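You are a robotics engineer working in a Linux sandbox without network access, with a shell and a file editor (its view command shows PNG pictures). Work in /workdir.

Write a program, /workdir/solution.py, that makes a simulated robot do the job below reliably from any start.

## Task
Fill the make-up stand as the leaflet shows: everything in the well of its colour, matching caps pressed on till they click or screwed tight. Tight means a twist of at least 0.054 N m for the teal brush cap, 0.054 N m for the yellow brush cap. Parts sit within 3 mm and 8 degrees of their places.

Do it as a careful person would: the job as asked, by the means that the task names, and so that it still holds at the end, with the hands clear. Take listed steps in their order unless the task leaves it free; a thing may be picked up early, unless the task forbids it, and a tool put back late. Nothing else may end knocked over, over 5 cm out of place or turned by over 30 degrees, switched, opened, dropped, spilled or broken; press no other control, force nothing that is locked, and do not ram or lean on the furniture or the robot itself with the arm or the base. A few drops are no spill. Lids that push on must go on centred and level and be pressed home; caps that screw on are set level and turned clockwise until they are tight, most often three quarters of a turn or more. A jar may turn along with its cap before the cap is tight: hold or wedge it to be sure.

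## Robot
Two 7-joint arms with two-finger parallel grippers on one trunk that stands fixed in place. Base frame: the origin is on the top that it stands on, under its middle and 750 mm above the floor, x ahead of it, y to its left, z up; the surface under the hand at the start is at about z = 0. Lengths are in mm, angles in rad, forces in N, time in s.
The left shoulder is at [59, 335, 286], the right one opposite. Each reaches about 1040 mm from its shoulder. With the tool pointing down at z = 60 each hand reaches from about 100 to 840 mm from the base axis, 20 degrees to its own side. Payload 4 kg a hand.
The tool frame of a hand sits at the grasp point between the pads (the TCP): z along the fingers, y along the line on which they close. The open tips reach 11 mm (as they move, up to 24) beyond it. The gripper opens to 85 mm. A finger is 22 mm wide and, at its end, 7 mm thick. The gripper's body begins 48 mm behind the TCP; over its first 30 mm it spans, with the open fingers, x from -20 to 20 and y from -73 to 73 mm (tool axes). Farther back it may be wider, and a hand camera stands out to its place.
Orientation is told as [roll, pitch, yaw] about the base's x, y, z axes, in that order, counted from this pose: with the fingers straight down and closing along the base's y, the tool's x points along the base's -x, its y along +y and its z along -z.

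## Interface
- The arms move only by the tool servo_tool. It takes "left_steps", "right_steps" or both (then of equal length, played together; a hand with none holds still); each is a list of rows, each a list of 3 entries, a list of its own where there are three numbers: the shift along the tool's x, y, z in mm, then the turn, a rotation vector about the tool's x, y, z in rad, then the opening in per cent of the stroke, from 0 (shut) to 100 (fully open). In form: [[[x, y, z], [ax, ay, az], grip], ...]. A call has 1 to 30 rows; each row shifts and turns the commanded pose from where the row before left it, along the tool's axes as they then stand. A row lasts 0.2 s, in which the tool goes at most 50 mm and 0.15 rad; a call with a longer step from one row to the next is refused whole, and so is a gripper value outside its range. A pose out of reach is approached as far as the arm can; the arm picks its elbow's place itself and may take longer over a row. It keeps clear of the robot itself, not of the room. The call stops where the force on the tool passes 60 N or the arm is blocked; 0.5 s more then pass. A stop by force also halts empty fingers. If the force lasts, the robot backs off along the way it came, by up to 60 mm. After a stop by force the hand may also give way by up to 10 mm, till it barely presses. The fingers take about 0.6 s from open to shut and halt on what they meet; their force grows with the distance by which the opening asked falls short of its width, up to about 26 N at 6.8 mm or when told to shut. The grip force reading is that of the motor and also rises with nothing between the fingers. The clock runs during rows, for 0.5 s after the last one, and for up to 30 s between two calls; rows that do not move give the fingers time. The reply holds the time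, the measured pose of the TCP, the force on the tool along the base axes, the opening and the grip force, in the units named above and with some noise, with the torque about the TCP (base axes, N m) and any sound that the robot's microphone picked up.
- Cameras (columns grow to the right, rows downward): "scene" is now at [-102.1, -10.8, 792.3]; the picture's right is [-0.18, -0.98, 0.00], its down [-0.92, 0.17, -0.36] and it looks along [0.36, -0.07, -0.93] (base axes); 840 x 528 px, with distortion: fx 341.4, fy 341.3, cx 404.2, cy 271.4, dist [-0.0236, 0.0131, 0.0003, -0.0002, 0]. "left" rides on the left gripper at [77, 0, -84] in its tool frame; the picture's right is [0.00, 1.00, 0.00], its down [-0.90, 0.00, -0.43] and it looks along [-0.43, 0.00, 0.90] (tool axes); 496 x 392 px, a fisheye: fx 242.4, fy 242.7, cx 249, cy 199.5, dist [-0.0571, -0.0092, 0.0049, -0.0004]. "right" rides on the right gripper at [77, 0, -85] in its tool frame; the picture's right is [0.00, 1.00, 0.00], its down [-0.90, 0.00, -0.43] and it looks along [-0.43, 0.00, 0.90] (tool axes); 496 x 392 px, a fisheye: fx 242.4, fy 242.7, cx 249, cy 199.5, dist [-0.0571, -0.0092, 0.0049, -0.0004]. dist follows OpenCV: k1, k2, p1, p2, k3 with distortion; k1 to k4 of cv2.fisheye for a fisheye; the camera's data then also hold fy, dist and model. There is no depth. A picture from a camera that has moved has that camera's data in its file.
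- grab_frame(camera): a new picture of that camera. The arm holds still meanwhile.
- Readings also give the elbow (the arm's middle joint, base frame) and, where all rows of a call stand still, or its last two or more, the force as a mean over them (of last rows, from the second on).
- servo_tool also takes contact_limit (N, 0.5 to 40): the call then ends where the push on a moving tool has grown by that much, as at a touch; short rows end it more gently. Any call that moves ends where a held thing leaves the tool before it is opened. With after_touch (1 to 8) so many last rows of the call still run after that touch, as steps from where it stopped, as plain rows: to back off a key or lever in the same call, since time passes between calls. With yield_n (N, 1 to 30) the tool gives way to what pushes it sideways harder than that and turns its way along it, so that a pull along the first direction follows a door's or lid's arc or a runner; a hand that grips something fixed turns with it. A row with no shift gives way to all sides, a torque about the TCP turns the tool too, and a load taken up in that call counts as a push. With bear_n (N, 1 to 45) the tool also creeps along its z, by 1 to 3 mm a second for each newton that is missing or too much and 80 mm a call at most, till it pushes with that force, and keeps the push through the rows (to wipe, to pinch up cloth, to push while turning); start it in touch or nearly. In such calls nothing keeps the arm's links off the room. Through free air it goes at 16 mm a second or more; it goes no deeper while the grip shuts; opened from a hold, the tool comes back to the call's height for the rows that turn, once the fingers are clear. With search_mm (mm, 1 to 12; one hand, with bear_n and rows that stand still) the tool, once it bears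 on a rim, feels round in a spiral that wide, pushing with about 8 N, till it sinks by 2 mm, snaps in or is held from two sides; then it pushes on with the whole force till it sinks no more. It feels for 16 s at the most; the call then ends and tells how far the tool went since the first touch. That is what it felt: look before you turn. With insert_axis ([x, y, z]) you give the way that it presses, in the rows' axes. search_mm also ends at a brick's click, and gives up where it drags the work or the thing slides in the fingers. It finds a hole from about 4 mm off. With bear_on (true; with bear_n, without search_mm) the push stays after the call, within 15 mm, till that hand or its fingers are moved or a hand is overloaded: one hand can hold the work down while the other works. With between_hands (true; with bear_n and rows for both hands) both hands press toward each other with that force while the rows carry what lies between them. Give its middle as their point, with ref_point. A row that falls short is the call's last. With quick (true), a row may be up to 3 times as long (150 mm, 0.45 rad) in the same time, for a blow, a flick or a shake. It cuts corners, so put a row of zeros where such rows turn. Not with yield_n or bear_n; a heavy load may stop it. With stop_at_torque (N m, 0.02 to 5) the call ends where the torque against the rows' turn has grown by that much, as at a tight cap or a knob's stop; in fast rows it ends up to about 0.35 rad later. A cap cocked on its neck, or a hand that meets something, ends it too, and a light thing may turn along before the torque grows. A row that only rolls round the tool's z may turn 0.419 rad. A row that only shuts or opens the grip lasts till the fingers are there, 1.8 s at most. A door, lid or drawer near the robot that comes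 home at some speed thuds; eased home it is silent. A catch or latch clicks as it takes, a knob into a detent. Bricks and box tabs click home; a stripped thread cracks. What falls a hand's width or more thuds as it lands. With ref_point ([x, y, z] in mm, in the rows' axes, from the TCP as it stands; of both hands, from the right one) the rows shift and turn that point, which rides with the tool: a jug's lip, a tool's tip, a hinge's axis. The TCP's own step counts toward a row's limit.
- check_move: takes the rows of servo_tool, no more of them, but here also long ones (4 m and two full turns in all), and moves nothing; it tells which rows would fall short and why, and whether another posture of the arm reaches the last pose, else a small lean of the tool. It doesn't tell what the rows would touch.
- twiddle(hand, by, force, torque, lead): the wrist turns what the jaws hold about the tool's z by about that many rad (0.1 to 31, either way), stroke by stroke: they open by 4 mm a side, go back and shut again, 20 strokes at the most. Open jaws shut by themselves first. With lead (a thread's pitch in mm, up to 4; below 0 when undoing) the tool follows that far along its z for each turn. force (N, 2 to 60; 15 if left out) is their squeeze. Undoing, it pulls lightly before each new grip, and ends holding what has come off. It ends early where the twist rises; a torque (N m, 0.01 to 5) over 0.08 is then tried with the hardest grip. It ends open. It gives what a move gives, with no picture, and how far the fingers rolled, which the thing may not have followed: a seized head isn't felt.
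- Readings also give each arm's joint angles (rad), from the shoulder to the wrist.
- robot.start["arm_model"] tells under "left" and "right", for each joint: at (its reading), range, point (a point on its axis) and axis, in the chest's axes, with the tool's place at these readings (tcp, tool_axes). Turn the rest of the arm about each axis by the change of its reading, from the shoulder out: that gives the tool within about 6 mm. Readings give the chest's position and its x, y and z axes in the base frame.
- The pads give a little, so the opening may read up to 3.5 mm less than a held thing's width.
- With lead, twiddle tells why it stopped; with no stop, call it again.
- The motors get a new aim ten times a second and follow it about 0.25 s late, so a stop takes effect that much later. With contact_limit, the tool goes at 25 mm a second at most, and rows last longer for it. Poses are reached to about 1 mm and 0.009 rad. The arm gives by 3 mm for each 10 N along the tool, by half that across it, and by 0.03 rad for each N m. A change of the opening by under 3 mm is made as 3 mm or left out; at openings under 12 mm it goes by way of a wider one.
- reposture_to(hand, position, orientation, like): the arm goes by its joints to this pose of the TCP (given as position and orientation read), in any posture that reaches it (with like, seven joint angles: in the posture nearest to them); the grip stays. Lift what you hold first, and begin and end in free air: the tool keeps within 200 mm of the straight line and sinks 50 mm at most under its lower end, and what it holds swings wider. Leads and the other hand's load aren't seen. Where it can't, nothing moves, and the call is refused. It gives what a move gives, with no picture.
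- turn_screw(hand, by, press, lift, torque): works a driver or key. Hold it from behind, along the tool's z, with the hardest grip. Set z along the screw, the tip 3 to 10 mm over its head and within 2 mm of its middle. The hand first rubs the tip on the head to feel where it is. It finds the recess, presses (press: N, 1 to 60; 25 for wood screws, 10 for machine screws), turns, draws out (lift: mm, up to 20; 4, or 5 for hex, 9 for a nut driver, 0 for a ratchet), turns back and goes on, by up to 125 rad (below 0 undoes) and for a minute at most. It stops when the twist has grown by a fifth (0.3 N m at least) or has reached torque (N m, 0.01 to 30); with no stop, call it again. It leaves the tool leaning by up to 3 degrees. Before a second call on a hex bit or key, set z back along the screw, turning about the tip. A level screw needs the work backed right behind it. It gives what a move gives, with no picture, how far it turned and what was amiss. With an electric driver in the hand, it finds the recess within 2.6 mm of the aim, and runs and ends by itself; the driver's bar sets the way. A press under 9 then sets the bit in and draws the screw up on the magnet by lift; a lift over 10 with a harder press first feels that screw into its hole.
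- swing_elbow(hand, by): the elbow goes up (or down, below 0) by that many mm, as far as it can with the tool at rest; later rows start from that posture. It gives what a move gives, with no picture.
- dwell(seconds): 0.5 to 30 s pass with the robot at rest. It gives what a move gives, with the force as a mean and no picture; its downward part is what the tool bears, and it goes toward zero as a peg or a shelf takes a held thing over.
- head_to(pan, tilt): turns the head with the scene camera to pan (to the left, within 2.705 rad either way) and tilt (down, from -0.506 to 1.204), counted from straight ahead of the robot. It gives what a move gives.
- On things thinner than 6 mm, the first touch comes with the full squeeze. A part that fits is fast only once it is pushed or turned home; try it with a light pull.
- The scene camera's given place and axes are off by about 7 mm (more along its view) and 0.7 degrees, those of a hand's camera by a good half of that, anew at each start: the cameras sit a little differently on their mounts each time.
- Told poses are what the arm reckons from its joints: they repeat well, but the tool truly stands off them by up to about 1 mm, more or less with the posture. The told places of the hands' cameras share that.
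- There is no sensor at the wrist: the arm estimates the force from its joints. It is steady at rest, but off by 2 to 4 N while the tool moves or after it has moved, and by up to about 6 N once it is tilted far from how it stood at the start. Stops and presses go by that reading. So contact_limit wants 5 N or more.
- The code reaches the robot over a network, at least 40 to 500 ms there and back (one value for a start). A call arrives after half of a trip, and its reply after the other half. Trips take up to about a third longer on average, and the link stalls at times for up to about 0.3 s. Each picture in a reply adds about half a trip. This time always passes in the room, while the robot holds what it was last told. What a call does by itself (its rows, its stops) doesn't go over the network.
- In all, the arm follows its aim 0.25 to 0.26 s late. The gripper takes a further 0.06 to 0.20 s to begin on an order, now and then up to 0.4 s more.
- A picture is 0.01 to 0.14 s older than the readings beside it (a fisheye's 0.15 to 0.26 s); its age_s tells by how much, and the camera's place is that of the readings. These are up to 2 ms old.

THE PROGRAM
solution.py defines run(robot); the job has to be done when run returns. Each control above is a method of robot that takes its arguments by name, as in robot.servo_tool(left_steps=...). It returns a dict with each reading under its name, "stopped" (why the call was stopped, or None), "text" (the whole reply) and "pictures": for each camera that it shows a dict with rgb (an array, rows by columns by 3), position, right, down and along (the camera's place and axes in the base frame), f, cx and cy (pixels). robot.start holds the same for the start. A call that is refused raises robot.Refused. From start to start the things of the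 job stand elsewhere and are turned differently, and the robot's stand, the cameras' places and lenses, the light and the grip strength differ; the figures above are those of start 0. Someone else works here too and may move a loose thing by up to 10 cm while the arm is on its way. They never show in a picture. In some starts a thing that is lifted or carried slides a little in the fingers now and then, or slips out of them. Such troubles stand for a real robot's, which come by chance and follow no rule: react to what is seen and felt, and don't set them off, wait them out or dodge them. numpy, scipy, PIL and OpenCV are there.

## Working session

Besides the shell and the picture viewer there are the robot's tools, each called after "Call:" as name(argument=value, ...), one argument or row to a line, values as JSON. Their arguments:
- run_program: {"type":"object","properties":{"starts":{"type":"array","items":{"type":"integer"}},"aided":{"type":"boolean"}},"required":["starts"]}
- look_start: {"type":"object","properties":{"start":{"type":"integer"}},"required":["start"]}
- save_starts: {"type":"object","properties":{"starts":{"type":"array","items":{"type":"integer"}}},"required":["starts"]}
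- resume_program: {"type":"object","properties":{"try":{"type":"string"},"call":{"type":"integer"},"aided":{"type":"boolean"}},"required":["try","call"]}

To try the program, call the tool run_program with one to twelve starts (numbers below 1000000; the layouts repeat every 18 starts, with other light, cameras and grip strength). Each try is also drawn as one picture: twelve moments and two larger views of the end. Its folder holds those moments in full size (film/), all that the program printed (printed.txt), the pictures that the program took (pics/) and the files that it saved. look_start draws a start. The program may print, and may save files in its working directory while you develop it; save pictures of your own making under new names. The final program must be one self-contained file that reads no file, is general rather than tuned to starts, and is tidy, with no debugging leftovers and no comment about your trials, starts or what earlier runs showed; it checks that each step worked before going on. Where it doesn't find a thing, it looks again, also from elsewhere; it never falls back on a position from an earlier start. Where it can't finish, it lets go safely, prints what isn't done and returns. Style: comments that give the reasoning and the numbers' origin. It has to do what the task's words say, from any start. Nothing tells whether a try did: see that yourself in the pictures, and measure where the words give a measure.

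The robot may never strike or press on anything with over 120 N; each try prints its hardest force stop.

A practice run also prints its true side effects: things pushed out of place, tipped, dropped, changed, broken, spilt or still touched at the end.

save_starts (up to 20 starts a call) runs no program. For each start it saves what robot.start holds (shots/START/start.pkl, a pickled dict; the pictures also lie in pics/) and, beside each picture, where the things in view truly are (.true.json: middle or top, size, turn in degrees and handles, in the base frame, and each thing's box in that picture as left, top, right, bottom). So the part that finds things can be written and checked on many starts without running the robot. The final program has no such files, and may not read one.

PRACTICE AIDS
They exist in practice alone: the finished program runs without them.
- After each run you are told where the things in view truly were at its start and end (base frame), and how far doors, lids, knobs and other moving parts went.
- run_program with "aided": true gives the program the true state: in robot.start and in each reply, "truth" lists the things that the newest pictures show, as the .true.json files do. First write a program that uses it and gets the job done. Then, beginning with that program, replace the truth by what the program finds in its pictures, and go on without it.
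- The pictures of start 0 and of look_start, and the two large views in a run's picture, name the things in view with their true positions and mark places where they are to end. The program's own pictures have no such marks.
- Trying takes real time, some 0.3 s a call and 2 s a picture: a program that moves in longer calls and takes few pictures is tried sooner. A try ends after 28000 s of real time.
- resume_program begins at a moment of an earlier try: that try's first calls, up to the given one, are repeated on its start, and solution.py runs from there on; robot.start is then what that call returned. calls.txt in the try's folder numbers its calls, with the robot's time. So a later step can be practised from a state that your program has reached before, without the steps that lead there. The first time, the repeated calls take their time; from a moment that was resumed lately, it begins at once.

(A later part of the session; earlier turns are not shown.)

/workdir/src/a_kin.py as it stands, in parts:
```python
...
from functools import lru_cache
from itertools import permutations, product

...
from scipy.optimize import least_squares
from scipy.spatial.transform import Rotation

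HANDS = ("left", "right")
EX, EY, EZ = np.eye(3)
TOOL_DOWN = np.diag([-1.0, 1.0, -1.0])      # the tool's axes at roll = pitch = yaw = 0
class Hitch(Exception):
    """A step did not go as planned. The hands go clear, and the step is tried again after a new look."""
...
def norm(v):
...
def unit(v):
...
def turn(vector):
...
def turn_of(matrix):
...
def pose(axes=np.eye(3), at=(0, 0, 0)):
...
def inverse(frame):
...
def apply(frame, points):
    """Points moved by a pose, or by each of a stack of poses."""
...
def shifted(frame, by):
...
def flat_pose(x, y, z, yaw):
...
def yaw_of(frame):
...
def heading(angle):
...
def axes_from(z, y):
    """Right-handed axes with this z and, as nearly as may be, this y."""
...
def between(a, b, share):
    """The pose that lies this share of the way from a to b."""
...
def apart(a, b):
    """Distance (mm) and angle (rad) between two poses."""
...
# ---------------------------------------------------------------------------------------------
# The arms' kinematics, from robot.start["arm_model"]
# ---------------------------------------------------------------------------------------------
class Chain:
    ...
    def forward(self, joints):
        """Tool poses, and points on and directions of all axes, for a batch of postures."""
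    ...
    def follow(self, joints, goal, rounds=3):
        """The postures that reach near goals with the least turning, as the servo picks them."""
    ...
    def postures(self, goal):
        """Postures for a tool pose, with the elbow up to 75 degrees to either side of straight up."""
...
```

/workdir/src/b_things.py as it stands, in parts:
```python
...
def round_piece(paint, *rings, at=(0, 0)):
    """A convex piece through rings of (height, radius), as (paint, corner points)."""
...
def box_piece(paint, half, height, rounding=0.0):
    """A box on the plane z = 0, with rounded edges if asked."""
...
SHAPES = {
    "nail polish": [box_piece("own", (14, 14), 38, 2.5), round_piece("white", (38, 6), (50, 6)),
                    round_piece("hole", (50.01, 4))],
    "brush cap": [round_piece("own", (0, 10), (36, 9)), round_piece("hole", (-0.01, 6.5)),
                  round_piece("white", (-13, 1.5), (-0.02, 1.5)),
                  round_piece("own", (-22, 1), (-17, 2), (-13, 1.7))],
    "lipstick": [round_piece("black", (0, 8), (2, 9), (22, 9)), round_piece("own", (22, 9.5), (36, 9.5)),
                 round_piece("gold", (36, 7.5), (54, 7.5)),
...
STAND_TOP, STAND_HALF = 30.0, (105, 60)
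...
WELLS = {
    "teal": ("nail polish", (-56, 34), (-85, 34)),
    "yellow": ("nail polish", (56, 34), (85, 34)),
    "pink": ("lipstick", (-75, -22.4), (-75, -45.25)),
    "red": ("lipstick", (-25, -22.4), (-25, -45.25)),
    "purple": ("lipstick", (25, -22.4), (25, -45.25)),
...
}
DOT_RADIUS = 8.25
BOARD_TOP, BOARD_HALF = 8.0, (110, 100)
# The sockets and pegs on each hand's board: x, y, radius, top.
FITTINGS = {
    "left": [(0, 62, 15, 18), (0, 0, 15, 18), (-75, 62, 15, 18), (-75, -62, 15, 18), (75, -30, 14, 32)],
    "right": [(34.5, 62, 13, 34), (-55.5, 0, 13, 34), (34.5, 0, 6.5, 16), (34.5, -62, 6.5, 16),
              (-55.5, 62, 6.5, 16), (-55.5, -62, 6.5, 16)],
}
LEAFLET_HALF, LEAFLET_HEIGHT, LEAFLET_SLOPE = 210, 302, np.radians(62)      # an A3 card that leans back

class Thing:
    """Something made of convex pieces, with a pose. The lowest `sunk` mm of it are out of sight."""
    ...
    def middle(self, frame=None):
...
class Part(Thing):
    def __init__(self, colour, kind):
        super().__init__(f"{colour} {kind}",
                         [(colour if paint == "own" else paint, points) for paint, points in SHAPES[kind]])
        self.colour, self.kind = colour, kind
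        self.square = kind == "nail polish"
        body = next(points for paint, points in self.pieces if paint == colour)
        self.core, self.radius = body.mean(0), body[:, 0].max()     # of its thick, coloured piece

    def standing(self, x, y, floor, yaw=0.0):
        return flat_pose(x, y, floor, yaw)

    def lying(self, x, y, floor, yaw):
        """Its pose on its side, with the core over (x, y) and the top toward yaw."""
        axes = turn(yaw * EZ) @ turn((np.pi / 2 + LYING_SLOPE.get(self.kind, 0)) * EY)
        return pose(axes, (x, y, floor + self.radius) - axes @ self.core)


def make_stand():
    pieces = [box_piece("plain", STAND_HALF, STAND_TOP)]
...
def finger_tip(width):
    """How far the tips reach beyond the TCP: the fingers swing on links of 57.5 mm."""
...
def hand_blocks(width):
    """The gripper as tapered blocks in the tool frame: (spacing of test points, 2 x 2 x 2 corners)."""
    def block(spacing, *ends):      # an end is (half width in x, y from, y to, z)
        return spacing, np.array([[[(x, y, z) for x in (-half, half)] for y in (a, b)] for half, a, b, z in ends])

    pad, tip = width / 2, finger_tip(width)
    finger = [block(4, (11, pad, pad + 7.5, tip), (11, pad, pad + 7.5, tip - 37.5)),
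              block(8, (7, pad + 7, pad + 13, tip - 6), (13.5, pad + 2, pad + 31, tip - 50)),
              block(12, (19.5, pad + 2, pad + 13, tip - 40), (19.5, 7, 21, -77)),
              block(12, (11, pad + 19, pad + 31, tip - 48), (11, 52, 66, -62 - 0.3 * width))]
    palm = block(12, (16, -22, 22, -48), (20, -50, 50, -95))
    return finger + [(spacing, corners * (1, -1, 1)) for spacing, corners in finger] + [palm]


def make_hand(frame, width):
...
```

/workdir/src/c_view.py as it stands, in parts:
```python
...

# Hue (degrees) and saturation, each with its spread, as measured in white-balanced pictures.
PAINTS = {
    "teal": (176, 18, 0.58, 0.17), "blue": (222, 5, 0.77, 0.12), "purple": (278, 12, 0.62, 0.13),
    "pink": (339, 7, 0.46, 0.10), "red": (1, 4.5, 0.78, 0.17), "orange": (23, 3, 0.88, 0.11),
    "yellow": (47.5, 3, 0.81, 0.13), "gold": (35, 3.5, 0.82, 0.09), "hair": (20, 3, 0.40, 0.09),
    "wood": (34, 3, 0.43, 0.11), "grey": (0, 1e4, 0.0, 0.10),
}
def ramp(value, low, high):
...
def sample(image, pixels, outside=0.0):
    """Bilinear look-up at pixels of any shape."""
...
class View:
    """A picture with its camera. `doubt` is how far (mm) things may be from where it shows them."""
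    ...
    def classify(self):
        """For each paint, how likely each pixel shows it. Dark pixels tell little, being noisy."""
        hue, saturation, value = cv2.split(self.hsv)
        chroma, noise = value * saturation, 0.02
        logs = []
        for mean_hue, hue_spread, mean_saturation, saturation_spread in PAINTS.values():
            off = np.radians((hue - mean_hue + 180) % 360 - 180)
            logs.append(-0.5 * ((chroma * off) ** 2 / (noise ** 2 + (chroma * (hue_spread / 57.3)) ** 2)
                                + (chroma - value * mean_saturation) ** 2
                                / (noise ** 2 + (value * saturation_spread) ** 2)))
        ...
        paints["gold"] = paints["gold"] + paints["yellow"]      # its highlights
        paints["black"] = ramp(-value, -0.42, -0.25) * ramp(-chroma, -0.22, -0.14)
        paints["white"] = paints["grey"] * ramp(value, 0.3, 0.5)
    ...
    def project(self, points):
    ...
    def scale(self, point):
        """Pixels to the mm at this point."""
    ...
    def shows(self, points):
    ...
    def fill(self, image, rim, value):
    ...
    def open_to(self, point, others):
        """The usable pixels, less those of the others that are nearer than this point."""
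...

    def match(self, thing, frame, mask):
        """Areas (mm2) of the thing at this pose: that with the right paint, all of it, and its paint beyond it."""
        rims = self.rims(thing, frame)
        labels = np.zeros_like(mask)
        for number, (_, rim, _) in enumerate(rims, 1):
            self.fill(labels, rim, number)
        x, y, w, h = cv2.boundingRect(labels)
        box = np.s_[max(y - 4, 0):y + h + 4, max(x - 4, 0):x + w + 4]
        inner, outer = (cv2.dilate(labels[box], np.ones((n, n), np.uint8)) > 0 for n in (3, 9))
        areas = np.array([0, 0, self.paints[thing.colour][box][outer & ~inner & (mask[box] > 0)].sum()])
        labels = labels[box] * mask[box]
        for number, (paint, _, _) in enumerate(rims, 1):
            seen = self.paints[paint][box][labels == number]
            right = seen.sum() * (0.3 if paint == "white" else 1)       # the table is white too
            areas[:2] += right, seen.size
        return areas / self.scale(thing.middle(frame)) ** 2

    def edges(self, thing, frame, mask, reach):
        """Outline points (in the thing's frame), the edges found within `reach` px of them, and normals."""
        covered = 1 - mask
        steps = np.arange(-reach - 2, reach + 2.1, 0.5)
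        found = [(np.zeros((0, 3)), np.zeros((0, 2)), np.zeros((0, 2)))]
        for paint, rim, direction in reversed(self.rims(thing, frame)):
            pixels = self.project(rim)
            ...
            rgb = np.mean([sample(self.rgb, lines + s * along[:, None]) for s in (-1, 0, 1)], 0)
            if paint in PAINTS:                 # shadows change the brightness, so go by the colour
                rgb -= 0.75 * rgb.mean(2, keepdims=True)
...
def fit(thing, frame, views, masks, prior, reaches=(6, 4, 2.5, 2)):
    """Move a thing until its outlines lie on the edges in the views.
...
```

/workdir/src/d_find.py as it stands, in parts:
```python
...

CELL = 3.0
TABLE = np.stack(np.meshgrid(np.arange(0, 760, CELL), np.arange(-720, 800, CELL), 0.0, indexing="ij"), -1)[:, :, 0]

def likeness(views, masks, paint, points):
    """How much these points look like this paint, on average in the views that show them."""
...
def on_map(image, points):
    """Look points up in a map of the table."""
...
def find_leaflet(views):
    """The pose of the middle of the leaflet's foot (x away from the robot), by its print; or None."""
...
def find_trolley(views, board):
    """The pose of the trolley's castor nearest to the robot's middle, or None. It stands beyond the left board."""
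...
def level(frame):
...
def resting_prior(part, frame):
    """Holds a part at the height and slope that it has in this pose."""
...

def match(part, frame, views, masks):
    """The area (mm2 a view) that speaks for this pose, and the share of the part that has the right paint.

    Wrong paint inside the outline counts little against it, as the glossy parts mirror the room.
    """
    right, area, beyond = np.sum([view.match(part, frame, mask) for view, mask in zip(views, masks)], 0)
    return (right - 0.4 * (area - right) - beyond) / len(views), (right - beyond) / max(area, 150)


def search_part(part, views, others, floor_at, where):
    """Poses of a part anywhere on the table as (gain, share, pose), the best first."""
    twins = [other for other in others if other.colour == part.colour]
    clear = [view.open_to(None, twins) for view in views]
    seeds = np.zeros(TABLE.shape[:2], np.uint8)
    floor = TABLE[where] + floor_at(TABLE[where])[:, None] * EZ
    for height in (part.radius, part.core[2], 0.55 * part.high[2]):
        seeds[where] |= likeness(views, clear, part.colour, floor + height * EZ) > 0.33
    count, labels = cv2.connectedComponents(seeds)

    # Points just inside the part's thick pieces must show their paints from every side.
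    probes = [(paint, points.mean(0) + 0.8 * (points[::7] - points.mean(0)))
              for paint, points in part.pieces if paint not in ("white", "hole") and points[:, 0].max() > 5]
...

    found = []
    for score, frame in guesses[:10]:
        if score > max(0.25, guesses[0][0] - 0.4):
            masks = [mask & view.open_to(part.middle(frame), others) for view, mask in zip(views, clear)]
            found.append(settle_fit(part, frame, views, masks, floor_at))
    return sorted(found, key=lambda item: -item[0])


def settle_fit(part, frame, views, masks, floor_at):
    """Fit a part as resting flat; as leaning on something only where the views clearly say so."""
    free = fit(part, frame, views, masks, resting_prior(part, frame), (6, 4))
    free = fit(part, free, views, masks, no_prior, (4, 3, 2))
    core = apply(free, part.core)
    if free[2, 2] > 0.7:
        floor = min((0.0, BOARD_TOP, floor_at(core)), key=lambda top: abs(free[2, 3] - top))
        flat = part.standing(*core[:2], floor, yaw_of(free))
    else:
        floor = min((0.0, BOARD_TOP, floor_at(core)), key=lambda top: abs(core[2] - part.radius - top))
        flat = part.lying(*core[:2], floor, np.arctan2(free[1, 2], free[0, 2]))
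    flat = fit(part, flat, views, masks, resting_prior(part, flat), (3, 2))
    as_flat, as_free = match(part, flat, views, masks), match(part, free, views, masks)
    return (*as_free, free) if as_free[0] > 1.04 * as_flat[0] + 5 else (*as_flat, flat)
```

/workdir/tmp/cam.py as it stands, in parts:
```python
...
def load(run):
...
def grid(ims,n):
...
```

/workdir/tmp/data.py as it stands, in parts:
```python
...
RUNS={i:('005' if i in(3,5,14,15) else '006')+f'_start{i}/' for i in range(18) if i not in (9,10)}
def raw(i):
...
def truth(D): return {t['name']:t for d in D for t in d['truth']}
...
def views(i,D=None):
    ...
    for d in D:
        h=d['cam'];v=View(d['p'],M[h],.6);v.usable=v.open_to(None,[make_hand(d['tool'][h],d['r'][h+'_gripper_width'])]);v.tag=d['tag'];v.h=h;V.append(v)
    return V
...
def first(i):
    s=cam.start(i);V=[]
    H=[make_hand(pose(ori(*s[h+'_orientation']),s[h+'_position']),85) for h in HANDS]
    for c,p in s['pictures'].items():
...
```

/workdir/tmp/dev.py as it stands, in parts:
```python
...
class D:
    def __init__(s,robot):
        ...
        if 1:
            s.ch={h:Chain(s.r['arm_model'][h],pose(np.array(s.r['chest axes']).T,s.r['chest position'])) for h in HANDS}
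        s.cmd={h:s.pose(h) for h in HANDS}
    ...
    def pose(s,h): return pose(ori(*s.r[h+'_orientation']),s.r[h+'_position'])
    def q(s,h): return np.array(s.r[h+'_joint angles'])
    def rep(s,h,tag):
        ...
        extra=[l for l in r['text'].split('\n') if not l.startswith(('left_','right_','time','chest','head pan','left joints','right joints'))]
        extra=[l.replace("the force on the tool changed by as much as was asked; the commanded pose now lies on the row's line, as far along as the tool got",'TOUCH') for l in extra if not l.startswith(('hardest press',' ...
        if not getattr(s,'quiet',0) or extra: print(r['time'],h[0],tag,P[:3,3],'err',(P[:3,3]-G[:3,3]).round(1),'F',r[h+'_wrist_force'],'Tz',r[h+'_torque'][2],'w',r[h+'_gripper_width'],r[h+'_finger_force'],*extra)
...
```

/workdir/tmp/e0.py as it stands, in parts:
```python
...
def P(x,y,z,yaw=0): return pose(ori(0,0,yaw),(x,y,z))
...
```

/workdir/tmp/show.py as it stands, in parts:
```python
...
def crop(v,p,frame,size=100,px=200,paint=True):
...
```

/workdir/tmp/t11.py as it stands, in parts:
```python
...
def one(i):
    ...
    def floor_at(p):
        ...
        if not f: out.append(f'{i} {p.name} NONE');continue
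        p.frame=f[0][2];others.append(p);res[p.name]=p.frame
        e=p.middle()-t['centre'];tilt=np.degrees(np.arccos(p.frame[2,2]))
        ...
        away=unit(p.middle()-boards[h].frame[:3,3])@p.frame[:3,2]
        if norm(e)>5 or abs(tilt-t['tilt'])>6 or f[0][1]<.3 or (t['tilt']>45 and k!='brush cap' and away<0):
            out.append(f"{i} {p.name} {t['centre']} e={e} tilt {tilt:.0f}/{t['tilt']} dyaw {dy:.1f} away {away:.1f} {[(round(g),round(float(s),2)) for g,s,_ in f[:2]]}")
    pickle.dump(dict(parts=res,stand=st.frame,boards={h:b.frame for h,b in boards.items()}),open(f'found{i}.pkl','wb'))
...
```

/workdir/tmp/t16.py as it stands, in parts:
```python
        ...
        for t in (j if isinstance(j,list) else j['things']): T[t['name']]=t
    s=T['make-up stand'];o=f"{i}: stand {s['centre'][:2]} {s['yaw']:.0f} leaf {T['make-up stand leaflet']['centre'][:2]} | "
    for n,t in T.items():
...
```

```bash
cd /workdir/tmp && sed -i "s/T\['make-up stand leaflet'\]\['centre'\]\[:2\]/T.get('make-up stand leaflet',{'centre':[0,0]})['centre'][:2]/" t16.py && python3 t16.py | tail -11; python3 - <<'E'
import json,glob
j=json.load(open(glob.glob('/workdir/shots/3/pics/*scene.true.json')[0]))
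for t in (j if isinstance(j,list) else j['things'])[:30]: print({k:v for k,v in t.items() if k!='box'})
E
```

```text
7: stand [288, 6] -87 leaf [0, 0] | rl(164,324,9;-90,90) bbb(385,210,65;90,0) plc(328,-136,10;-4,90) tbc(234,-237,18;138,92) ybc(221,-170,18;59,92) 
8: stand [281, 87] -179 leaf [547, 58] | bbb(385,260,65;90,0) tbc(357,-114,18;75,92) ybc(192,-217,16;-98,105) 
9: stand [267, 1] -74 leaf [547, -64] | bbb(385,210,65;90,0) olc(172,-199,10;-87,90) tbc(172,-269,10;179,92) ybc(392,-243,18;-127,92) 
10: stand [260, -17] 98 leaf [557, 13] | rl(156,243,9;-92,90) bbb(385,210,65;90,0) rlc(443,-306,10;-101,90) tbc(312,-248,18;-136,92) ybc(223,-195,18;-36,92) 
11: stand [288, 1] -82 leaf [536, -26] | pl(255,383,9;-177,90) ol(462,320,10;-93,90) bbb(385,210,65;90,0) plc(442,-314,10;90,90) olc(411,-135,10;-3,90) tbc(411,-283,18;-37,92) ybc(219,-383,10;-85,92) 
12: stand [279, -37] -175 leaf [554, -22] | pl(158,321,9;90,90) tnp(311,382,14;-171,90) bbb(385,210,65;90,0) plc(314,-137,10;-180,90) tbc(389,-195,18;-76,92) ybc(196,-310,17;-89,108) 
13: stand [267, -15] -92 leaf [549, -60] | pl(468,277,9;89,90) bbb(385,210,65;90,0) rlc(341,-381,10;-1,90) tbc(403,-397,10;-97,92) ybc(395,-206,18;62,92) 
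14: stand [280, 3] -81 leaf [551, -72] | bbb(385,210,65;90,0) rlc(272,-383,10;-175,90) tbc(256,-137,17;-149,55) ybc(294,-377,10;-138,92) 
15: stand [218, -77] 20 leaf [503, -56] | pl(104,127,9;-83,90) tnp(234,336,14;-75,90) ynp(414,213,14;-172,90) bbb(335,160,65;90,0) tbc(196,-211,18;-44,93) ybc(341,-382,18;90,92) 
16: stand [275, -13] -95 leaf [540, -1] | pl(157,251,9;-89,90) pl(153,281,9;-89,90) bbb(385,210,65;90,0) tbc(380,-171,18;10,92) ybc(207,-235,18;175,92) 
17: stand [267, -108] -92 leaf [542, -126] | pl(381,283,9;-1,90) pl(333,283,9;180,90) bbb(385,110,65;90,0) rlc(164,-273,10;90,90) tbc(278,-277,18;27,92) ybc(289,-370,18;-147,92) 
{'name': 'make-up stand', 'centre': [271.0, -66.0, 15.0], 'size': [210.0, 120.0, 30.0], 'yaw': -91.0, 'tilt': 0, 'foot_top_z': [0.0, 30.0]}
{'name': 'pink lipstick', 'centre': [184.0, 135.0, 36.0], 'size': [19.0, 19.0, 72.0], 'yaw': -87.0, 'tilt': 0, 'foot_top_z': [0.0, 72.0]}
{'name': 'red lipstick', 'centre': [292.0, 277.0, 44.0], 'size': [19.0, 19.0, 72.0], 'yaw': 126.0, 'tilt': 0, 'foot_top_z': [8.0, 80.0]}
{'name': 'purple lipstick', 'centre': [382.0, 257.0, 44.0], 'size': [19.0, 19.0, 72.0], 'yaw': -98.0, 'tilt': 0, 'foot_top_z': [8.0, 80.0]}
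{'name': 'orange lipstick', 'centre': [262.0, 215.0, 44.0], 'size': [19.0, 19.0, 72.0], 'yaw': 162.0, 'tilt': 0, 'foot_top_z': [8.0, 80.0]}
{'name': 'teal nail polish', 'centre': [157.0, 232.0, 14.0], 'size': [28.0, 28.0, 50.0], 'yaw': -107.0, 'tilt': 90, 'foot_top_z': [0.0, 28.0]}
{'name': 'yellow nail polish', 'centre': [436.0, 247.0, 29.0], 'size': [28.0, 28.0, 50.0], 'yaw': -130.0, 'tilt': 17, 'foot_top_z': [-1.0, 59.0]}
{'name': 'blue blusher brush', 'centre': [385.0, 160.0, 65.0], 'size': [25.0, 25.0, 114.0], 'yaw': 90.0, 'tilt': 0, 'foot_top_z': [8.0, 122.0]}
{'name': 'pink lipstick cap', 'centre': [443.0, -359.0, 10.0], 'size': [20.0, 20.0, 44.0], 'yaw': 89.0, 'tilt': 90, 'foot_top_z': [-3.0, 22.0]}
{'name': 'red lipstick cap', 'centre': [299.0, -442.0, 10.0], 'size': [20.0, 20.0, 44.0], 'yaw': 0.0, 'tilt': 90, 'foot_top_z': [-3.0, 22.0]}
{'name': 'purple lipstick cap', 'centre': [265.0, -191.0, 23.0], 'size': [20.0, 20.0, 44.0], 'yaw': -169.0, 'tilt': 43, 'foot_top_z': [-1.0, 47.0]}
{'name': 'orange lipstick cap', 'centre': [417.0, -295.0, 30.0], 'size': [20.0, 20.0, 44.0], 'yaw': 162.0, 'tilt': 0, 'foot_top_z': [8.0, 52.0]}
{'name': 'teal brush cap', 'centre': [371.0, -299.0, 18.0], 'size': [20.0, 20.0, 58.0], 'yaw': 19.0, 'tilt': 92, 'foot_top_z': [7.0, 29.0]}
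{'name': 'yellow brush cap', 'centre': [324.0, -299.0, 18.0], 'size': [20.0, 20.0, 58.0], 'yaw': -44.0, 'tilt': 92, 'foot_top_z': [7.0, 29.0]}
{'name': 'make-up stand leaflet', 'centre': [557.0, -89.0, 133.0], 'size': [420.0, 193.0, 265.0], 'yaw': -86.0, 'tilt': 0, 'foot_top_z': [0.0, 265.0]}
{'name': 'make-up stand fittings board', 'centre': [310.0, -310.0, 17.0], 'size': [200.0, 220.0, 34.0], 'yaw': -90.0, 'tilt': 0, 'foot_top_z': [0.0, 34.0]}
```

```bash
cd /workdir && python3 - <<'E'
import re
p='src/c_view.py';s=open(p).read()
a=s.index('    def match(self, thing');b=s.index('    def edges(self')
s=s[:a]+'''    def match(self, thing, frame, mask):
        """Areas (mm2) of a thing at this pose: of its own colour, of its other paints and of a strip round it.

        Each is given twice: what has that paint in the picture (the strip: the own colour), and all that is in sight.
        """
        rims = self.rims(thing, frame)
        labels = np.zeros_like(mask)
        for number, (_, rim, _) in enumerate(rims, 1):
            self.fill(labels, rim, number)
        x, y, w, h = cv2.boundingRect(labels)
        box = np.s_[max(y - 4, 0):y + h + 4, max(x - 4, 0):x + w + 4]
        inner, outer = (cv2.dilate(labels[box], np.ones((n, n), np.uint8)) > 0 for n in (3, 9))
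        areas = np.zeros((3, 2))
        strip = self.paints[thing.colour][box][outer & ~inner & (mask[box] > 0)]
        areas[2] = strip.sum(), strip.size
        labels = labels[box] * mask[box]
        for number, (paint, _, _) in enumerate(rims, 1):
            seen = self.paints[paint][box][labels == number]
            right = seen.sum() * (0.3 if paint == "white" else 1)       # the table is white too
            areas[int(paint != thing.colour)] += right, seen.size
        return areas / self.scale(thing.middle(frame)) ** 2

'''+s[b:]
open(p,'w').write(s)

p='src/b_things.py';s=open(p).read()
s=s.replace('''    def standing(self, x, y, floor, yaw=0.0):
        return flat_pose(x, y, floor, yaw)
''','''    def standing(self, x, y, floor, yaw=0.0):
        """Its pose on end. A brush cap can only stand on its top."""
        if self.kind == "brush cap":
            return pose(turn(np.pi * EY), (x, y, floor + self.high[2]))
        return flat_pose(x, y, floor, yaw)

    def reversed(self, frame):
        """The pose with the core in the same place and the ends swapped."""
        return frame @ pose(turn(np.pi * EX), 2 * self.core)
''')
open(p,'w').write(s)

p='src/d_find.py';s=open(p).read()
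a=s.index('def match(part');b=s.index('def search_part')
s=s[:a]+'''def match(part, frame, views, masks):
    """How well a pose fits. Wrong paint inside the outline counts little, as the glossy parts mirror the room."""
    (own, own_area), (rest, rest_area), (beyond, _) = np.mean(
        [view.match(part, frame, mask) for view, mask in zip(views, masks)], 0)
    share = (own - beyond) / max(own_area, 50)
    gain = own + np.clip(2 * share, 0, 1) * rest - 0.4 * (own_area - own + rest_area - rest) - beyond
    return Match(gain, share, own_area, frame)


def end_evidence(part, frame, views, masks):
    """Above 0 where the views show that a cap points as in this pose, below 0 where it points the other way."""
    def brush(trial):
        tips = apply(trial, [(x, y, -17) for x in (-6, -3, 0, 3, 6) for y in (-6, -3, 0, 3, 6)])
        return likeness(views, masks, part.colour, tips).max()

    if part.kind == "brush cap":
        return brush(frame) - brush(part.reversed(frame))
    return 0.0


'''+s[b:]
s=s.replace('''CELL = 3.0
''','''# gain: the area (mm2 a view) that speaks for a pose; share: how much of the colour in sight (area) is right.
Match = namedtuple("Match", "gain share area frame")
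CELL = 3.0
''')
a=s.index('    found = []\n    for score, frame in guesses');
s=s[:a]+'''    found = []
    for score, frame in guesses[:10]:
        if score > max(0.25, guesses[0][0] - 0.4):
            masks = [mask & view.open_to(part.middle(frame), others) for view, mask in zip(views, clear)]
            found.append((settle_fit(part, frame, views, masks, floor_at), masks))
    if not found:
        return None
    best, masks = max(found, key=lambda item: item[0].gain)
    if end_evidence(part, best.frame, views, masks) < -0.1:
        best = settle_fit(part, part.reversed(best.frame), views, masks, floor_at)
    return best if best.share > 0.25 else None


def seen_apart(part, a, b, views):
    """By how many pixels at most the ends of a part's thick pieces differ between two poses."""
    ends = [(0, 0, 0), (0, 0, part.high[2])]
    return max(norm(view.project(apply(a, ends)) - view.project(apply(b, ends))).max() * view.shows(part.middle(a))
               for view in views)


def settle_fit(part, frame, views, masks, floor_at):
    """Fit a part as resting flat; as leaning on something only where the views clearly say so."""
    free = fit(part, frame, views, masks, resting_prior(part, frame), (6, 4))
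    free = fit(part, free, views, masks, no_prior, (4, 3, 2))
    core = apply(free, part.core)
    floor = floor_at(core + [5 * heading(angle) for angle in range(6)]).max()
    if abs(free[2, 2]) > 0.7:
        flat = part.standing(*core[:2], floor, yaw_of(free))
    else:
        flat = part.lying(*core[:2], floor, np.arctan2(free[1, 2], free[0, 2]))
    flat = fit(part, flat, views, masks, resting_prior(part, flat), (3, 2))
    as_flat, as_free = match(part, flat, views, masks), match(part, free, views, masks)
    leaning = as_free.gain > as_flat.gain and seen_apart(part, flat, free, views) > 1.5
    return as_free if leaning else as_flat
'''
s=s.replace('"""Poses of a part anywhere on the table as (gain, share, pose), the best first."""','"""The best Match of a part in a region of the table, or None."""')
open(p,'w').write(s)
p='tmp/t11.py';s=open(p).read()
s=s.replace('p.frame=f[0][2]','p.frame=f.frame').replace('f[0][1]<.3','f.share<.4').replace("{[(round(g),round(float(s),2)) for g,s,_ in f[:2]]}","{f.gain:.0f} {f.share:.2f}").replace("k!='brush cap' and away<0","'cap' not in k and away<0")
open(p,'w').write(s)
E
cd tmp && OMP_NUM_THREADS=1 python3 t11.py
```

```text
-- 0 5s
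1 pink lipstick [235.0, 128.0, 44.0] e=[-7.72 55.69  0.19] tilt 0/0 dyaw 0.0 away 0.5 -10 0.27
1 purple lipstick NONE
-- 1 6s
2 teal nail polish [136.0, 185.0, 25.0] e=[-2.54  0.82 -6.58] tilt 8/0 dyaw -1.1 away -0.0 653 0.76
-- 2 5s
-- 3 5s
-- 4 4s
5 pink lipstick [152.0, 210.0, 44.0] e=[-0.09 -1.81 -5.11] tilt 1/0 dyaw 0.0 away 0.3 197 0.53
5 orange lipstick [173.0, 385.0, 44.0] e=[-0.44  0.73 -5.07] tilt 0/0 dyaw 0.0 away 0.3 321 0.70
-- 5 5s
-- 6 6s
-- 7 5s
-- 8 4s
-- 11 4s
-- 12 5s
-- 13 4s
14 pink lipstick [229.0, 237.0, 44.0] e=[-0.13 -0.14 -0.19] tilt 0/0 dyaw 0.0 away 0.5 71 0.38
-- 14 5s
15 teal nail polish [234.0, 336.0, 14.0] e=[-1.26  1.05 -1.6 ] tilt 79/90 dyaw 70.5 away 1.0 1186 0.89
-- 15 6s
-- 16 6s
-- 17 5s
```

```bash
cd /workdir/tmp && python3 - <<'E'
from data import *
from show import crop
ims=[]
for i,names in ((1,['pink lipstick','purple lipstick']),(14,['pink lipstick']),(2,['teal nail polish'])):
    V=views(i);T=truth(raw(i)[:6])
    for n in names:
        p=Part(*n.split(' ',1));t=T[n];F=flat_pose(*t['centre'][:2],t['foot_top_z'][0],np.radians(t['yaw']))
        ims+=[crop(v,p,F,px=170) for v in V if v.h=='left' and v.tag=='board']
cv2.imwrite('o.png',cam.grid(ims,6))
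E
```

```text
(no output)
```

View /workdir/tmp/o.png

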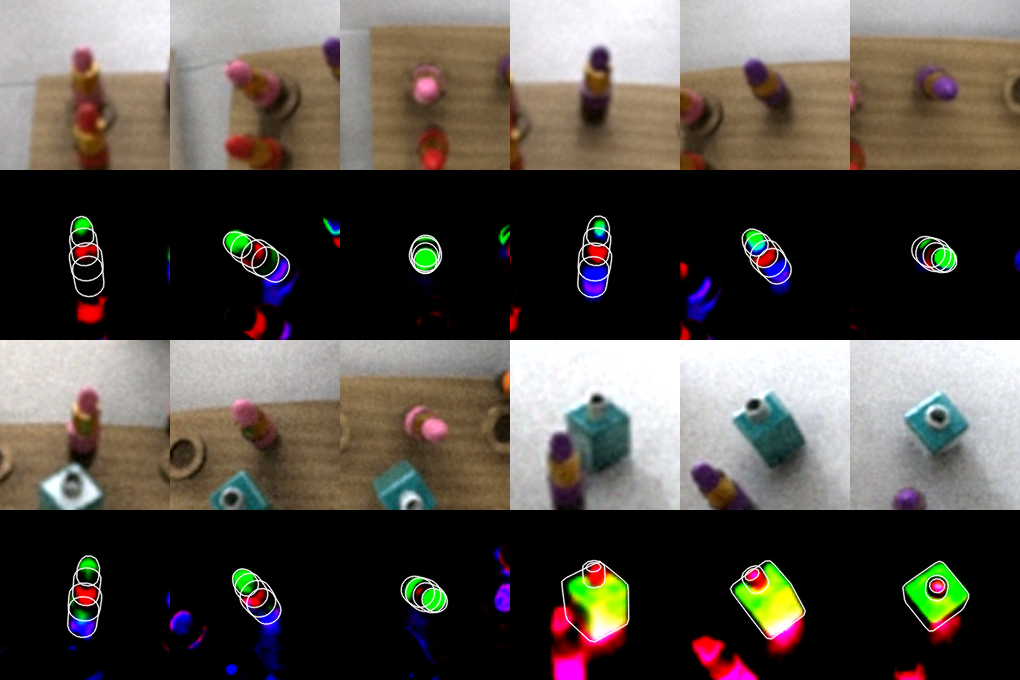

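```bash
cd /workdir && python3 - <<'E'
p='src/b_things.py';s=open(p).read()
s=s.replace('round_piece("own", (22, 9.5), (36, 9.5))','round_piece("own metal", (22, 9.5), (36, 9.5))')
s=s.replace('''                         [(colour if paint == "own" else paint, points) for paint, points in SHAPES[kind]])''','''                         [(paint.replace("own", colour), points) for paint, points in SHAPES[kind]])''')
s=s.replace("if paint == colour)","if colour in paint)")
open(p,'w').write(s)
p='src/c_view.py';s=open(p).read()
s=s.replace('''        paints["black"] =''','''        for colour, mirroring_wood in (("purple", "pink"), ("pink", "red"), ("red", "red"), ("orange", "red")):
            paints[colour + " metal"] = np.minimum(paints[colour] + paints[mirroring_wood], 1)
        paints["black"] =''')
s=s.replace('''            if paint in PAINTS:                 # shadows change the brightness, so go by the colour''','''            if paint not in ("black", "white"):         # shadows change the brightness, so go by the colour''')
s=s.replace('''        for number, (paint, _, _) in enumerate(rims, 1):
            seen = self.paints''','''        for number, (paint, _, _) in enumerate(rims, 1):
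            seen = self.paints''')
open(p,'w').write(s)
p='src/d_find.py';s=open(p).read()
s=s.replace('''    leaning = as_free.gain > as_flat.gain and seen_apart(part, flat, free, views) > 1.5
''','''    leaning = (as_free.gain > as_flat.gain and seen_apart(part, flat, free, views) > 1.5
               and abs(free[2, 2]) < np.cos(np.radians(10)))
''')
open(p,'w').write(s)
E
cd tmp && OMP_NUM_THREADS=1 python3 t11.py | grep -v '^--'; python3 show.py 15 'teal nail polish' 'yellow nail polish'
```

```text
0 orange lipstick NONE
4 orange lipstick [159.0, 284.0, 9.0] e=[-0.36 -0.17  0.46] tilt 90/90 dyaw 0.7 away 0.9 363 0.34
11 orange lipstick [462.0, 320.0, 10.0] e=[-29.89   0.51  25.99] tilt 0/90 dyaw -87.1 away 0.2 -15 0.35
15 teal nail polish [234.0, 336.0, 14.0] e=[-1.26  1.05 -1.6 ] tilt 79/90 dyaw 70.5 away 1.0 1186 0.89
```

View /workdir/tmp/o.png

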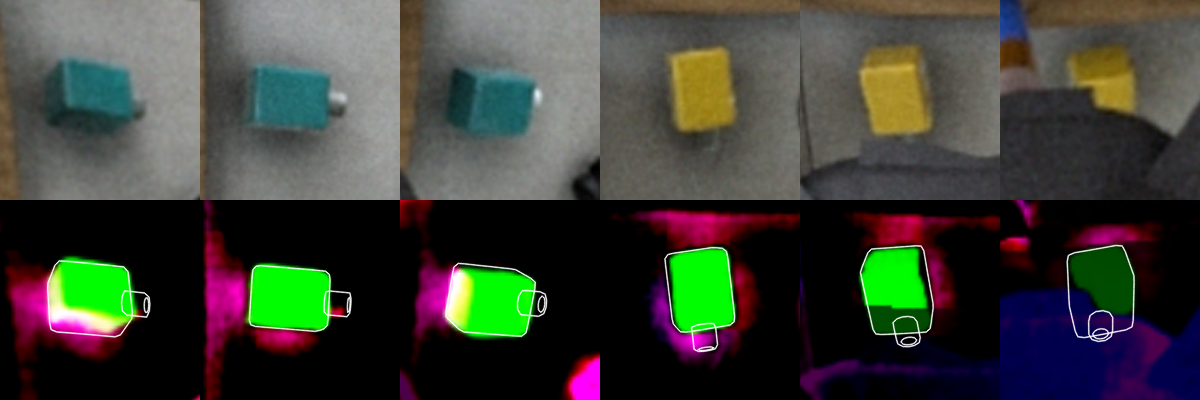

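```bash
cd /workdir/tmp && python3 - <<'E'
from data import *
from show import crop
ims=[]
for i,n in ((0,'orange lipstick'),(11,'orange lipstick'),(4,'orange lipstick')):
    V=views(i);T=truth(raw(i)[:6])
    p=Part(*n.split(' ',1));t=T[n];y=np.radians(t['yaw']+90)
    F=p.lying(*t['centre'][:2],0,y);F=shifted(F,(np.array(t['centre'])-p.middle(F))*(1,1,0))
    for v in V:
        if v.h=='left' and v.tag=='board':
            ims.append(crop(v,p,F,px=170));print(i,[sample(v.hsv,v.project(apply(F,(0,0,z)))) for z in (29,45,58,64)])
cv2.imwrite('o.png',cam.grid(ims,5))
E
```

```text
0 [array([15.74,  0.48,  0.87], dtype=float32), array([32.23,  0.5 ,  1.56], dtype=float32), array([30.7 ,  0.37,  1.63], dtype=float32), array([21.07,  0.43,  1.47], dtype=float32)]
0 [array([17.92,  0.62,  1.13], dtype=float32), array([40.01,  0.6 ,  1.51], dtype=float32), array([34.88,  0.52,  1.65], dtype=float32), array([21.59,  0.63,  1.37], dtype=float32)]
0 [array([24.28,  0.84,  1.29], dtype=float32), array([42.29,  0.61,  1.38], dtype=float32), array([31.68,  0.63,  1.49], dtype=float32), array([21.4 ,  0.73,  1.41], dtype=float32)]
11 [array([19.81,  0.37,  0.32], dtype=float32), array([168.21,   0.06,   0.22], dtype=float32), array([24.26,  0.36,  0.29], dtype=float32), array([21.78,  0.64,  0.68], dtype=float32)]
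11 [array([23.86,  0.83,  0.75], dtype=float32), array([37.17,  0.81,  0.7 ], dtype=float32), array([37.72,  0.81,  0.66], dtype=float32), array([25.1 ,  0.84,  0.94], dtype=float32)]
11 [array([23.41,  0.8 ,  0.57], dtype=float32), array([31.87,  0.78,  0.75], dtype=float32), array([35.64,  0.77,  0.66], dtype=float32), array([26.22,  0.75,  0.82], dtype=float32)]
4 [array([30.66,  0.65,  1.23], dtype=float32), array([18.13,  0.49,  0.53], dtype=float32), array([67.63,  0.02,  0.16], dtype=float32), array([43.07,  0.12,  0.11], dtype=float32)]
4 [array([36.52,  0.6 ,  1.34], dtype=float32), array([20.11,  0.54,  0.72], dtype=float32), array([49.32,  0.04,  0.15], dtype=float32), array([34.4 ,  0.08,  0.15], dtype=float32)]
4 [array([42.49,  0.77,  0.73], dtype=float32), array([24.57,  0.87,  1.19], dtype=float32), array([50.15,  0.04,  0.15], dtype=float32), array([29.44,  0.15,  0.14], dtype=float32)]
```

View /workdir/tmp/o.png

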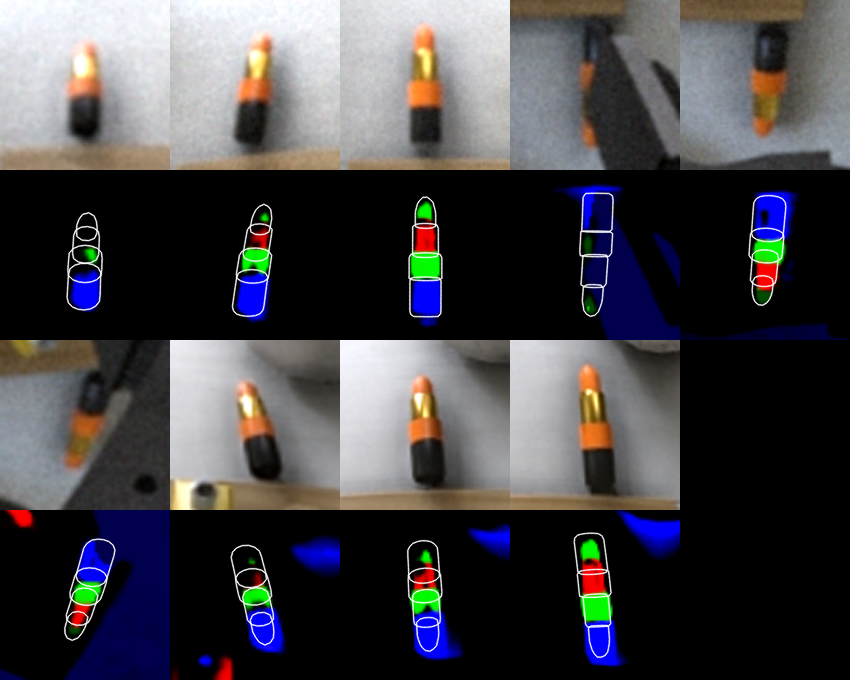

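```bash
cd /workdir && python3 - <<'E'
p='src/c_view.py';s=open(p).read()
s=s.replace('''        for colour, mirroring_wood''','''        paints["orange"] = paints["orange"] + paints["hair"] * ramp(saturation, 0.44, 0.54)     # paled by glare
        for colour, mirroring_wood''')
open(p,'w').write(s)
E
cat > src/e_scene.py <<'E'
from d_find import *
# ---------------------------------------------------------------------------------------------
# What the robot must keep clear of
# ---------------------------------------------------------------------------------------------

CLUTTER_TOP = 126.0     # the tallest loose thing, the blusher brush, ends 122 mm over the table
HOVER = 146.0           # between places, the lowest point of a hand and its load keeps to this height


def block(frame, low, high, margin, rounding=0.0):
    low, high = np.array(low, float), np.array(high, float)
    return frame @ pose(at=(low + high) / 2), (high - low) / 2, rounding, margin


def post(frame, x, y, radius, top, margin):
    return block(frame, (x - radius, y - radius, 0), (x + radius, y + radius, top), margin, radius)


def blocks_of(part, frame, margin):
    return [block(frame, points.min(0), points.max(0), margin,
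                  2.5 if part.square and paint == part.colour else points[:, 0].max())
            for paint, points in part.pieces if paint != "hole"]


class Solids:
    """Blocks with rounded upright edges and a safety margin. The robot is tested against them as balls."""

    def __init__(self, blocks):
        frames, self.half, self.rounding, self.margin = (np.array(column, np.float32) for column in zip(*blocks))
        self.back, self.middle = np.linalg.inv(frames), frames[:, :3, 3]
        self.extent = (abs(frames[:, :3, :3]) @ self.half[..., None])[..., 0] + self.margin[:, None]

    def gaps(self, points, radii, enough):
        """The gap (mm) round each ball, up to `enough`."""
        flat = points.reshape(-1, 3).astype(np.float32)
        reach = self.extent + np.max(radii) + enough
        near = ((self.middle + reach > flat.min(0)) & (self.middle - reach < flat.max(0))).all(1)
        x, y, z = np.moveaxis(abs(self.back[near, :3, :3] @ flat.T + self.back[near, :3, 3:])
                              - self.half[near, :, None], 1, 0)

        def corner(a, b):
            return np.sqrt(np.maximum(a, 0) ** 2 + np.maximum(b, 0) ** 2) + np.minimum(np.maximum(a, b), 0)

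        rounding = self.rounding[near, None]
        distance = corner(corner(x + rounding, y + rounding) - rounding, z) - self.margin[near, None]
        return np.minimum(distance.min(0, initial=1e4).reshape(points.shape[:-1]) - radii, enough)


class Scene:
    """Where everything is, as last seen. A part's frame is None while its place is unknown."""

    def __init__(self):
        self.stand, self.boards, self.room, self.cloth = make_stand(), {}, None, None
        self.parts = [Part(colour, kind) for kind in STEPS for colour in WELLS
                      if WELLS[colour][0] == HOSTS.get(kind, kind)]
        self.placed = {}        # the poses of the parts in the stand, in the stand's frame

    def host(self, part):
        """The part that this cap goes on; None for what isn't a cap."""
        return next((p for p in self.parts if (p.colour, p.kind) == (part.colour, HOSTS.get(part.kind))), None)

    def goal(self, part):
        host = self.host(part)
        if host in self.placed:
            return flat_pose(*host.frame[:2, 3], SEATS[part.kind], yaw_of(self.stand.frame))
        return self.stand.frame @ pose(at=(*WELLS[part.colour][1], SEATS[part.kind]))

    def move_stand(self, frame):
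        self.stand.frame = flat_pose(*frame[:2, 3], 0, yaw_of(frame))
        for part, inside in self.placed.items():
            part.frame = self.stand.frame @ inside

    def others(self, *left_out):
        return [part for part in self.parts if part.frame is not None and part not in left_out]

    def floor_at(self, points):
        """The height of the table, a board or the stand at these points."""
        return np.max([thing.high[2] * (abs(apply(inverse(thing.frame), points)[..., :2]) < thing.high[:2]).all(-1)
                       for thing in (self.stand, *self.boards.values())], 0)

    def furnish(self, leaflet, castor):
        """The fixed obstacles. What wasn't seen is taken to be as near as it could be."""
        base, left, right = np.eye(4), self.boards["left"].frame, self.boards["right"].frame
        left, right = pose(at=left[:3, 3]), pose(at=right[:3, 3])
        if leaflet is None:
            card = block(between(left, right, 0.5), (125, -290, 0), (400, 290, 265), 10)
        else:
            card = block(leaflet @ pose(turn((np.pi / 2 - LEAFLET_SLOPE) * EY)),
                         (0, -LEAFLET_HALF, 0), (150, LEAFLET_HALF, LEAFLET_HEIGHT), 12)
        castor = shifted(left, (-15, 175, 0)) if castor is None else castor
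        self.room = Solids([
            card,
            block(castor, (-5, -22, 40), (371, 214, 724), 13), post(castor, 0, 0, 22, 40, 4),       # the trolley
            block(left, (290, -1500, 0), (900, 1500, 90), 10),          # ornaments along the wall
            block(left, (350, -1500, 0), (900, 1500, 1500), 10),        # the wall
            block(base, (250, -1500, 840), (1200, 1500, 1500), 10),     # its shelf
            block(right, (-100, -900, 0), (600, -280, 250), 10),        # the washing and the baskets
            post(base, 0, 0, 42, 900, 8), post(base, 60, 330, 50, 330, 8), post(base, 60, -330, 50, 330, 8),
        ])

    def ground(self):
        """Flat tops are known to a fraction of a mm, so the fingertips may come very near."""
        return Solids([block(np.eye(4), (-2000, -2000, -500), (2000, 2000, 0), 1.2),
                       block(self.stand.frame, self.stand.low, self.stand.high, 2.5),
                       *(block(board.frame, board.low, board.high, 1.2) for board in self.boards.values())])

    def clutter(self, *left_out, nudge=0.0):
        """Fittings and parts. The fingers may roll a part that lies loose aside by `nudge` mm."""
        blocks = [post(self.boards[hand].frame, *fitting, 1.5) for hand in HANDS for fitting in FITTINGS[hand]]
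        for part in self.others(*left_out):
            blocks += blocks_of(part, part.frame, 2.0 - nudge * (abs(part.frame[2, 2]) < 0.7))
        return Solids(blocks)

    def over_cloth(self, points):
        """The height of points over the heap of washing, whose rise from its edge was found by touch."""
        if self.cloth is None:
            return points[..., 2]
        inside = np.maximum(-on_map(self.cloth, points) - 3, 0)
        return points[..., 2] - np.minimum(0.4 * inside + 0.003 * inside ** 2, 180)

    def room_gaps(self, points, radii, enough):
        over = self.over_cloth(points)
        return np.minimum(self.room.gaps(points, radii, enough), np.where(points[..., 2] - over > 12, over - radii, 1e4))
E
cat > src/f_arm.py <<'E'
from e_scene import *
# ---------------------------------------------------------------------------------------------
# Moving the arms
# ---------------------------------------------------------------------------------------------

STROKE = 85.0
# Balls (x, y, z, radius in the tool frame) round the gripper's body, its plug, the cameras and the wrist.
HAND_BODY = np.array([(0, 0, -112, 42), (-40, 0, -100, 24), (74, 0, -98, 32), (54, 24, -150, 30), (54, -24, -150, 30),
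                      (0, 0, -160, 46), (0, 0, -205, 46), (0, 0, -250, 48), (0, 0, -309, 66)], float)


@lru_cache(None)
def hand_balls(width):
    """The hand as a few balls that enclose it."""
    tip = finger_tip(width)
    finger = np.array([(0, width / 2 + 5, tip - 9, 15), (0, width / 2 + 12, tip - 30, 19),
                       (0, width / 2 + 18, tip - 52, 23), (0, 40, -68, 30)])
    return np.vstack([finger, finger * (1, -1, 1, 1), HAND_BODY])


@lru_cache(None)
def hand_points(width):
    """The hand in detail: the fingers and the palm as balls without size on their faces."""
    points = []
    for spacing, grid in hand_blocks(width):
        for axis in range(3):
            first, last = np.take(grid, 0, axis), np.take(grid, 1, axis)
            grid = np.linspace(first, last, int(norm(last - first).max() / spacing) + 2, axis=axis)
        outer = np.ones(grid.shape[:3], bool)
        outer[1:-1, 1:-1, 1:-1] = False
        points.append(np.pad(grid[outer], ((0, 0), (0, 1))))
    return np.vstack(points + [HAND_BODY])


def hover_over(tool, balls):
    """The tool pose straight over this one at which it may travel."""
    return shifted(tool, (HOVER - (apply(tool, balls[:, :3])[:, 2] - balls[:, 3]).min()) * EZ)


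def steps_between(a, b, length, angle):
    """The shares of the way from a to b at which even steps of at most this size end."""
    count = int(np.ceil(max(*np.divide(apart(a, b), (length, angle)), 1e-6)))
    return np.arange(1, count + 1) / count


def ball_gaps(points, radii, others):
    """For each posture of one arm, its least gap to the balls (points, radii) of the other."""
    centres, sizes = others[0].reshape(-1, 3), np.broadcast_to(others[1], others[0].shape[:-1]).ravel()
    return np.array([(cdist(row, centres) - sizes - radii[:, None]).min() for row in points])


class Arm:
    """One arm. `aim` is the pose that the servo was last told, `load` the balls round what the hand holds."""

    def __init__(self, robot, readings, scene, hand):
        self.robot, self.readings, self.scene, self.hand = robot, readings, scene, hand
        chest = pose(np.array(readings["chest axes"]).T, readings["chest position"])
        self.chain = Chain(readings["arm_model"][hand], chest)
        self.aim, self.opening, self.load = self.tool, STROKE, np.zeros((0, 4))
        self.mount, self.other = np.eye(4), None

    @property
    def tool(self):
        axes = Rotation.from_euler("xyz", self.readings[self.hand + "_orientation"]).as_matrix() @ TOOL_DOWN
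        return pose(axes, self.readings[self.hand + "_position"])

    @property
    def joints(self):
        return np.array(self.readings[self.hand + "_joint angles"])

    @property
    def width(self):
        return float(np.clip(self.readings[self.hand + "_gripper_width"], 0, STROKE))

    def look(self):
        view = View(self.robot.grab_frame(camera=self.hand)["pictures"][self.hand], self.mount, 0.5)
        view.usable = view.open_to(None, [make_hand(arm.tool, arm.width) for arm in (self, self.other)])
        return view

    # ---- servo ------------------------------------------------------------------------------

    def play(self, poses, still=0, **options):
        """Send one row for each pose, and so many still ones. Gives the text of the replies."""
        poses, text = list(poses) + [poses[-1] if len(poses) else self.aim] * still, ""
        for first in range(0, len(poses), 30):
            rows = []
            for goal in poses[first:first + 30]:
                step, self.aim = inverse(self.aim) @ goal, goal
                rows.append([step[:3, 3].tolist(), turn_of(step[:3, :3]).tolist(), 100 * self.opening / STROKE])
            reply = self.robot.servo_tool(**{self.hand + "_steps": rows}, **options)
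            self.readings.update(reply)
            text += reply["text"]
            distance, angle = apart(self.aim, self.tool)
            if reply["stopped"] or "bear_n" in options or distance > 10 or angle > 0.08 or "out of reach" in text:
                self.aim = self.tool
                if "bear_n" in options or "changed by as much" in text:
                    break
                raise Hitch(f"the {self.hand} arm stopped: {reply['stopped'] or 'it fell short'}")
        return text

    def move(self, *goals, speed=1.0, still=2):
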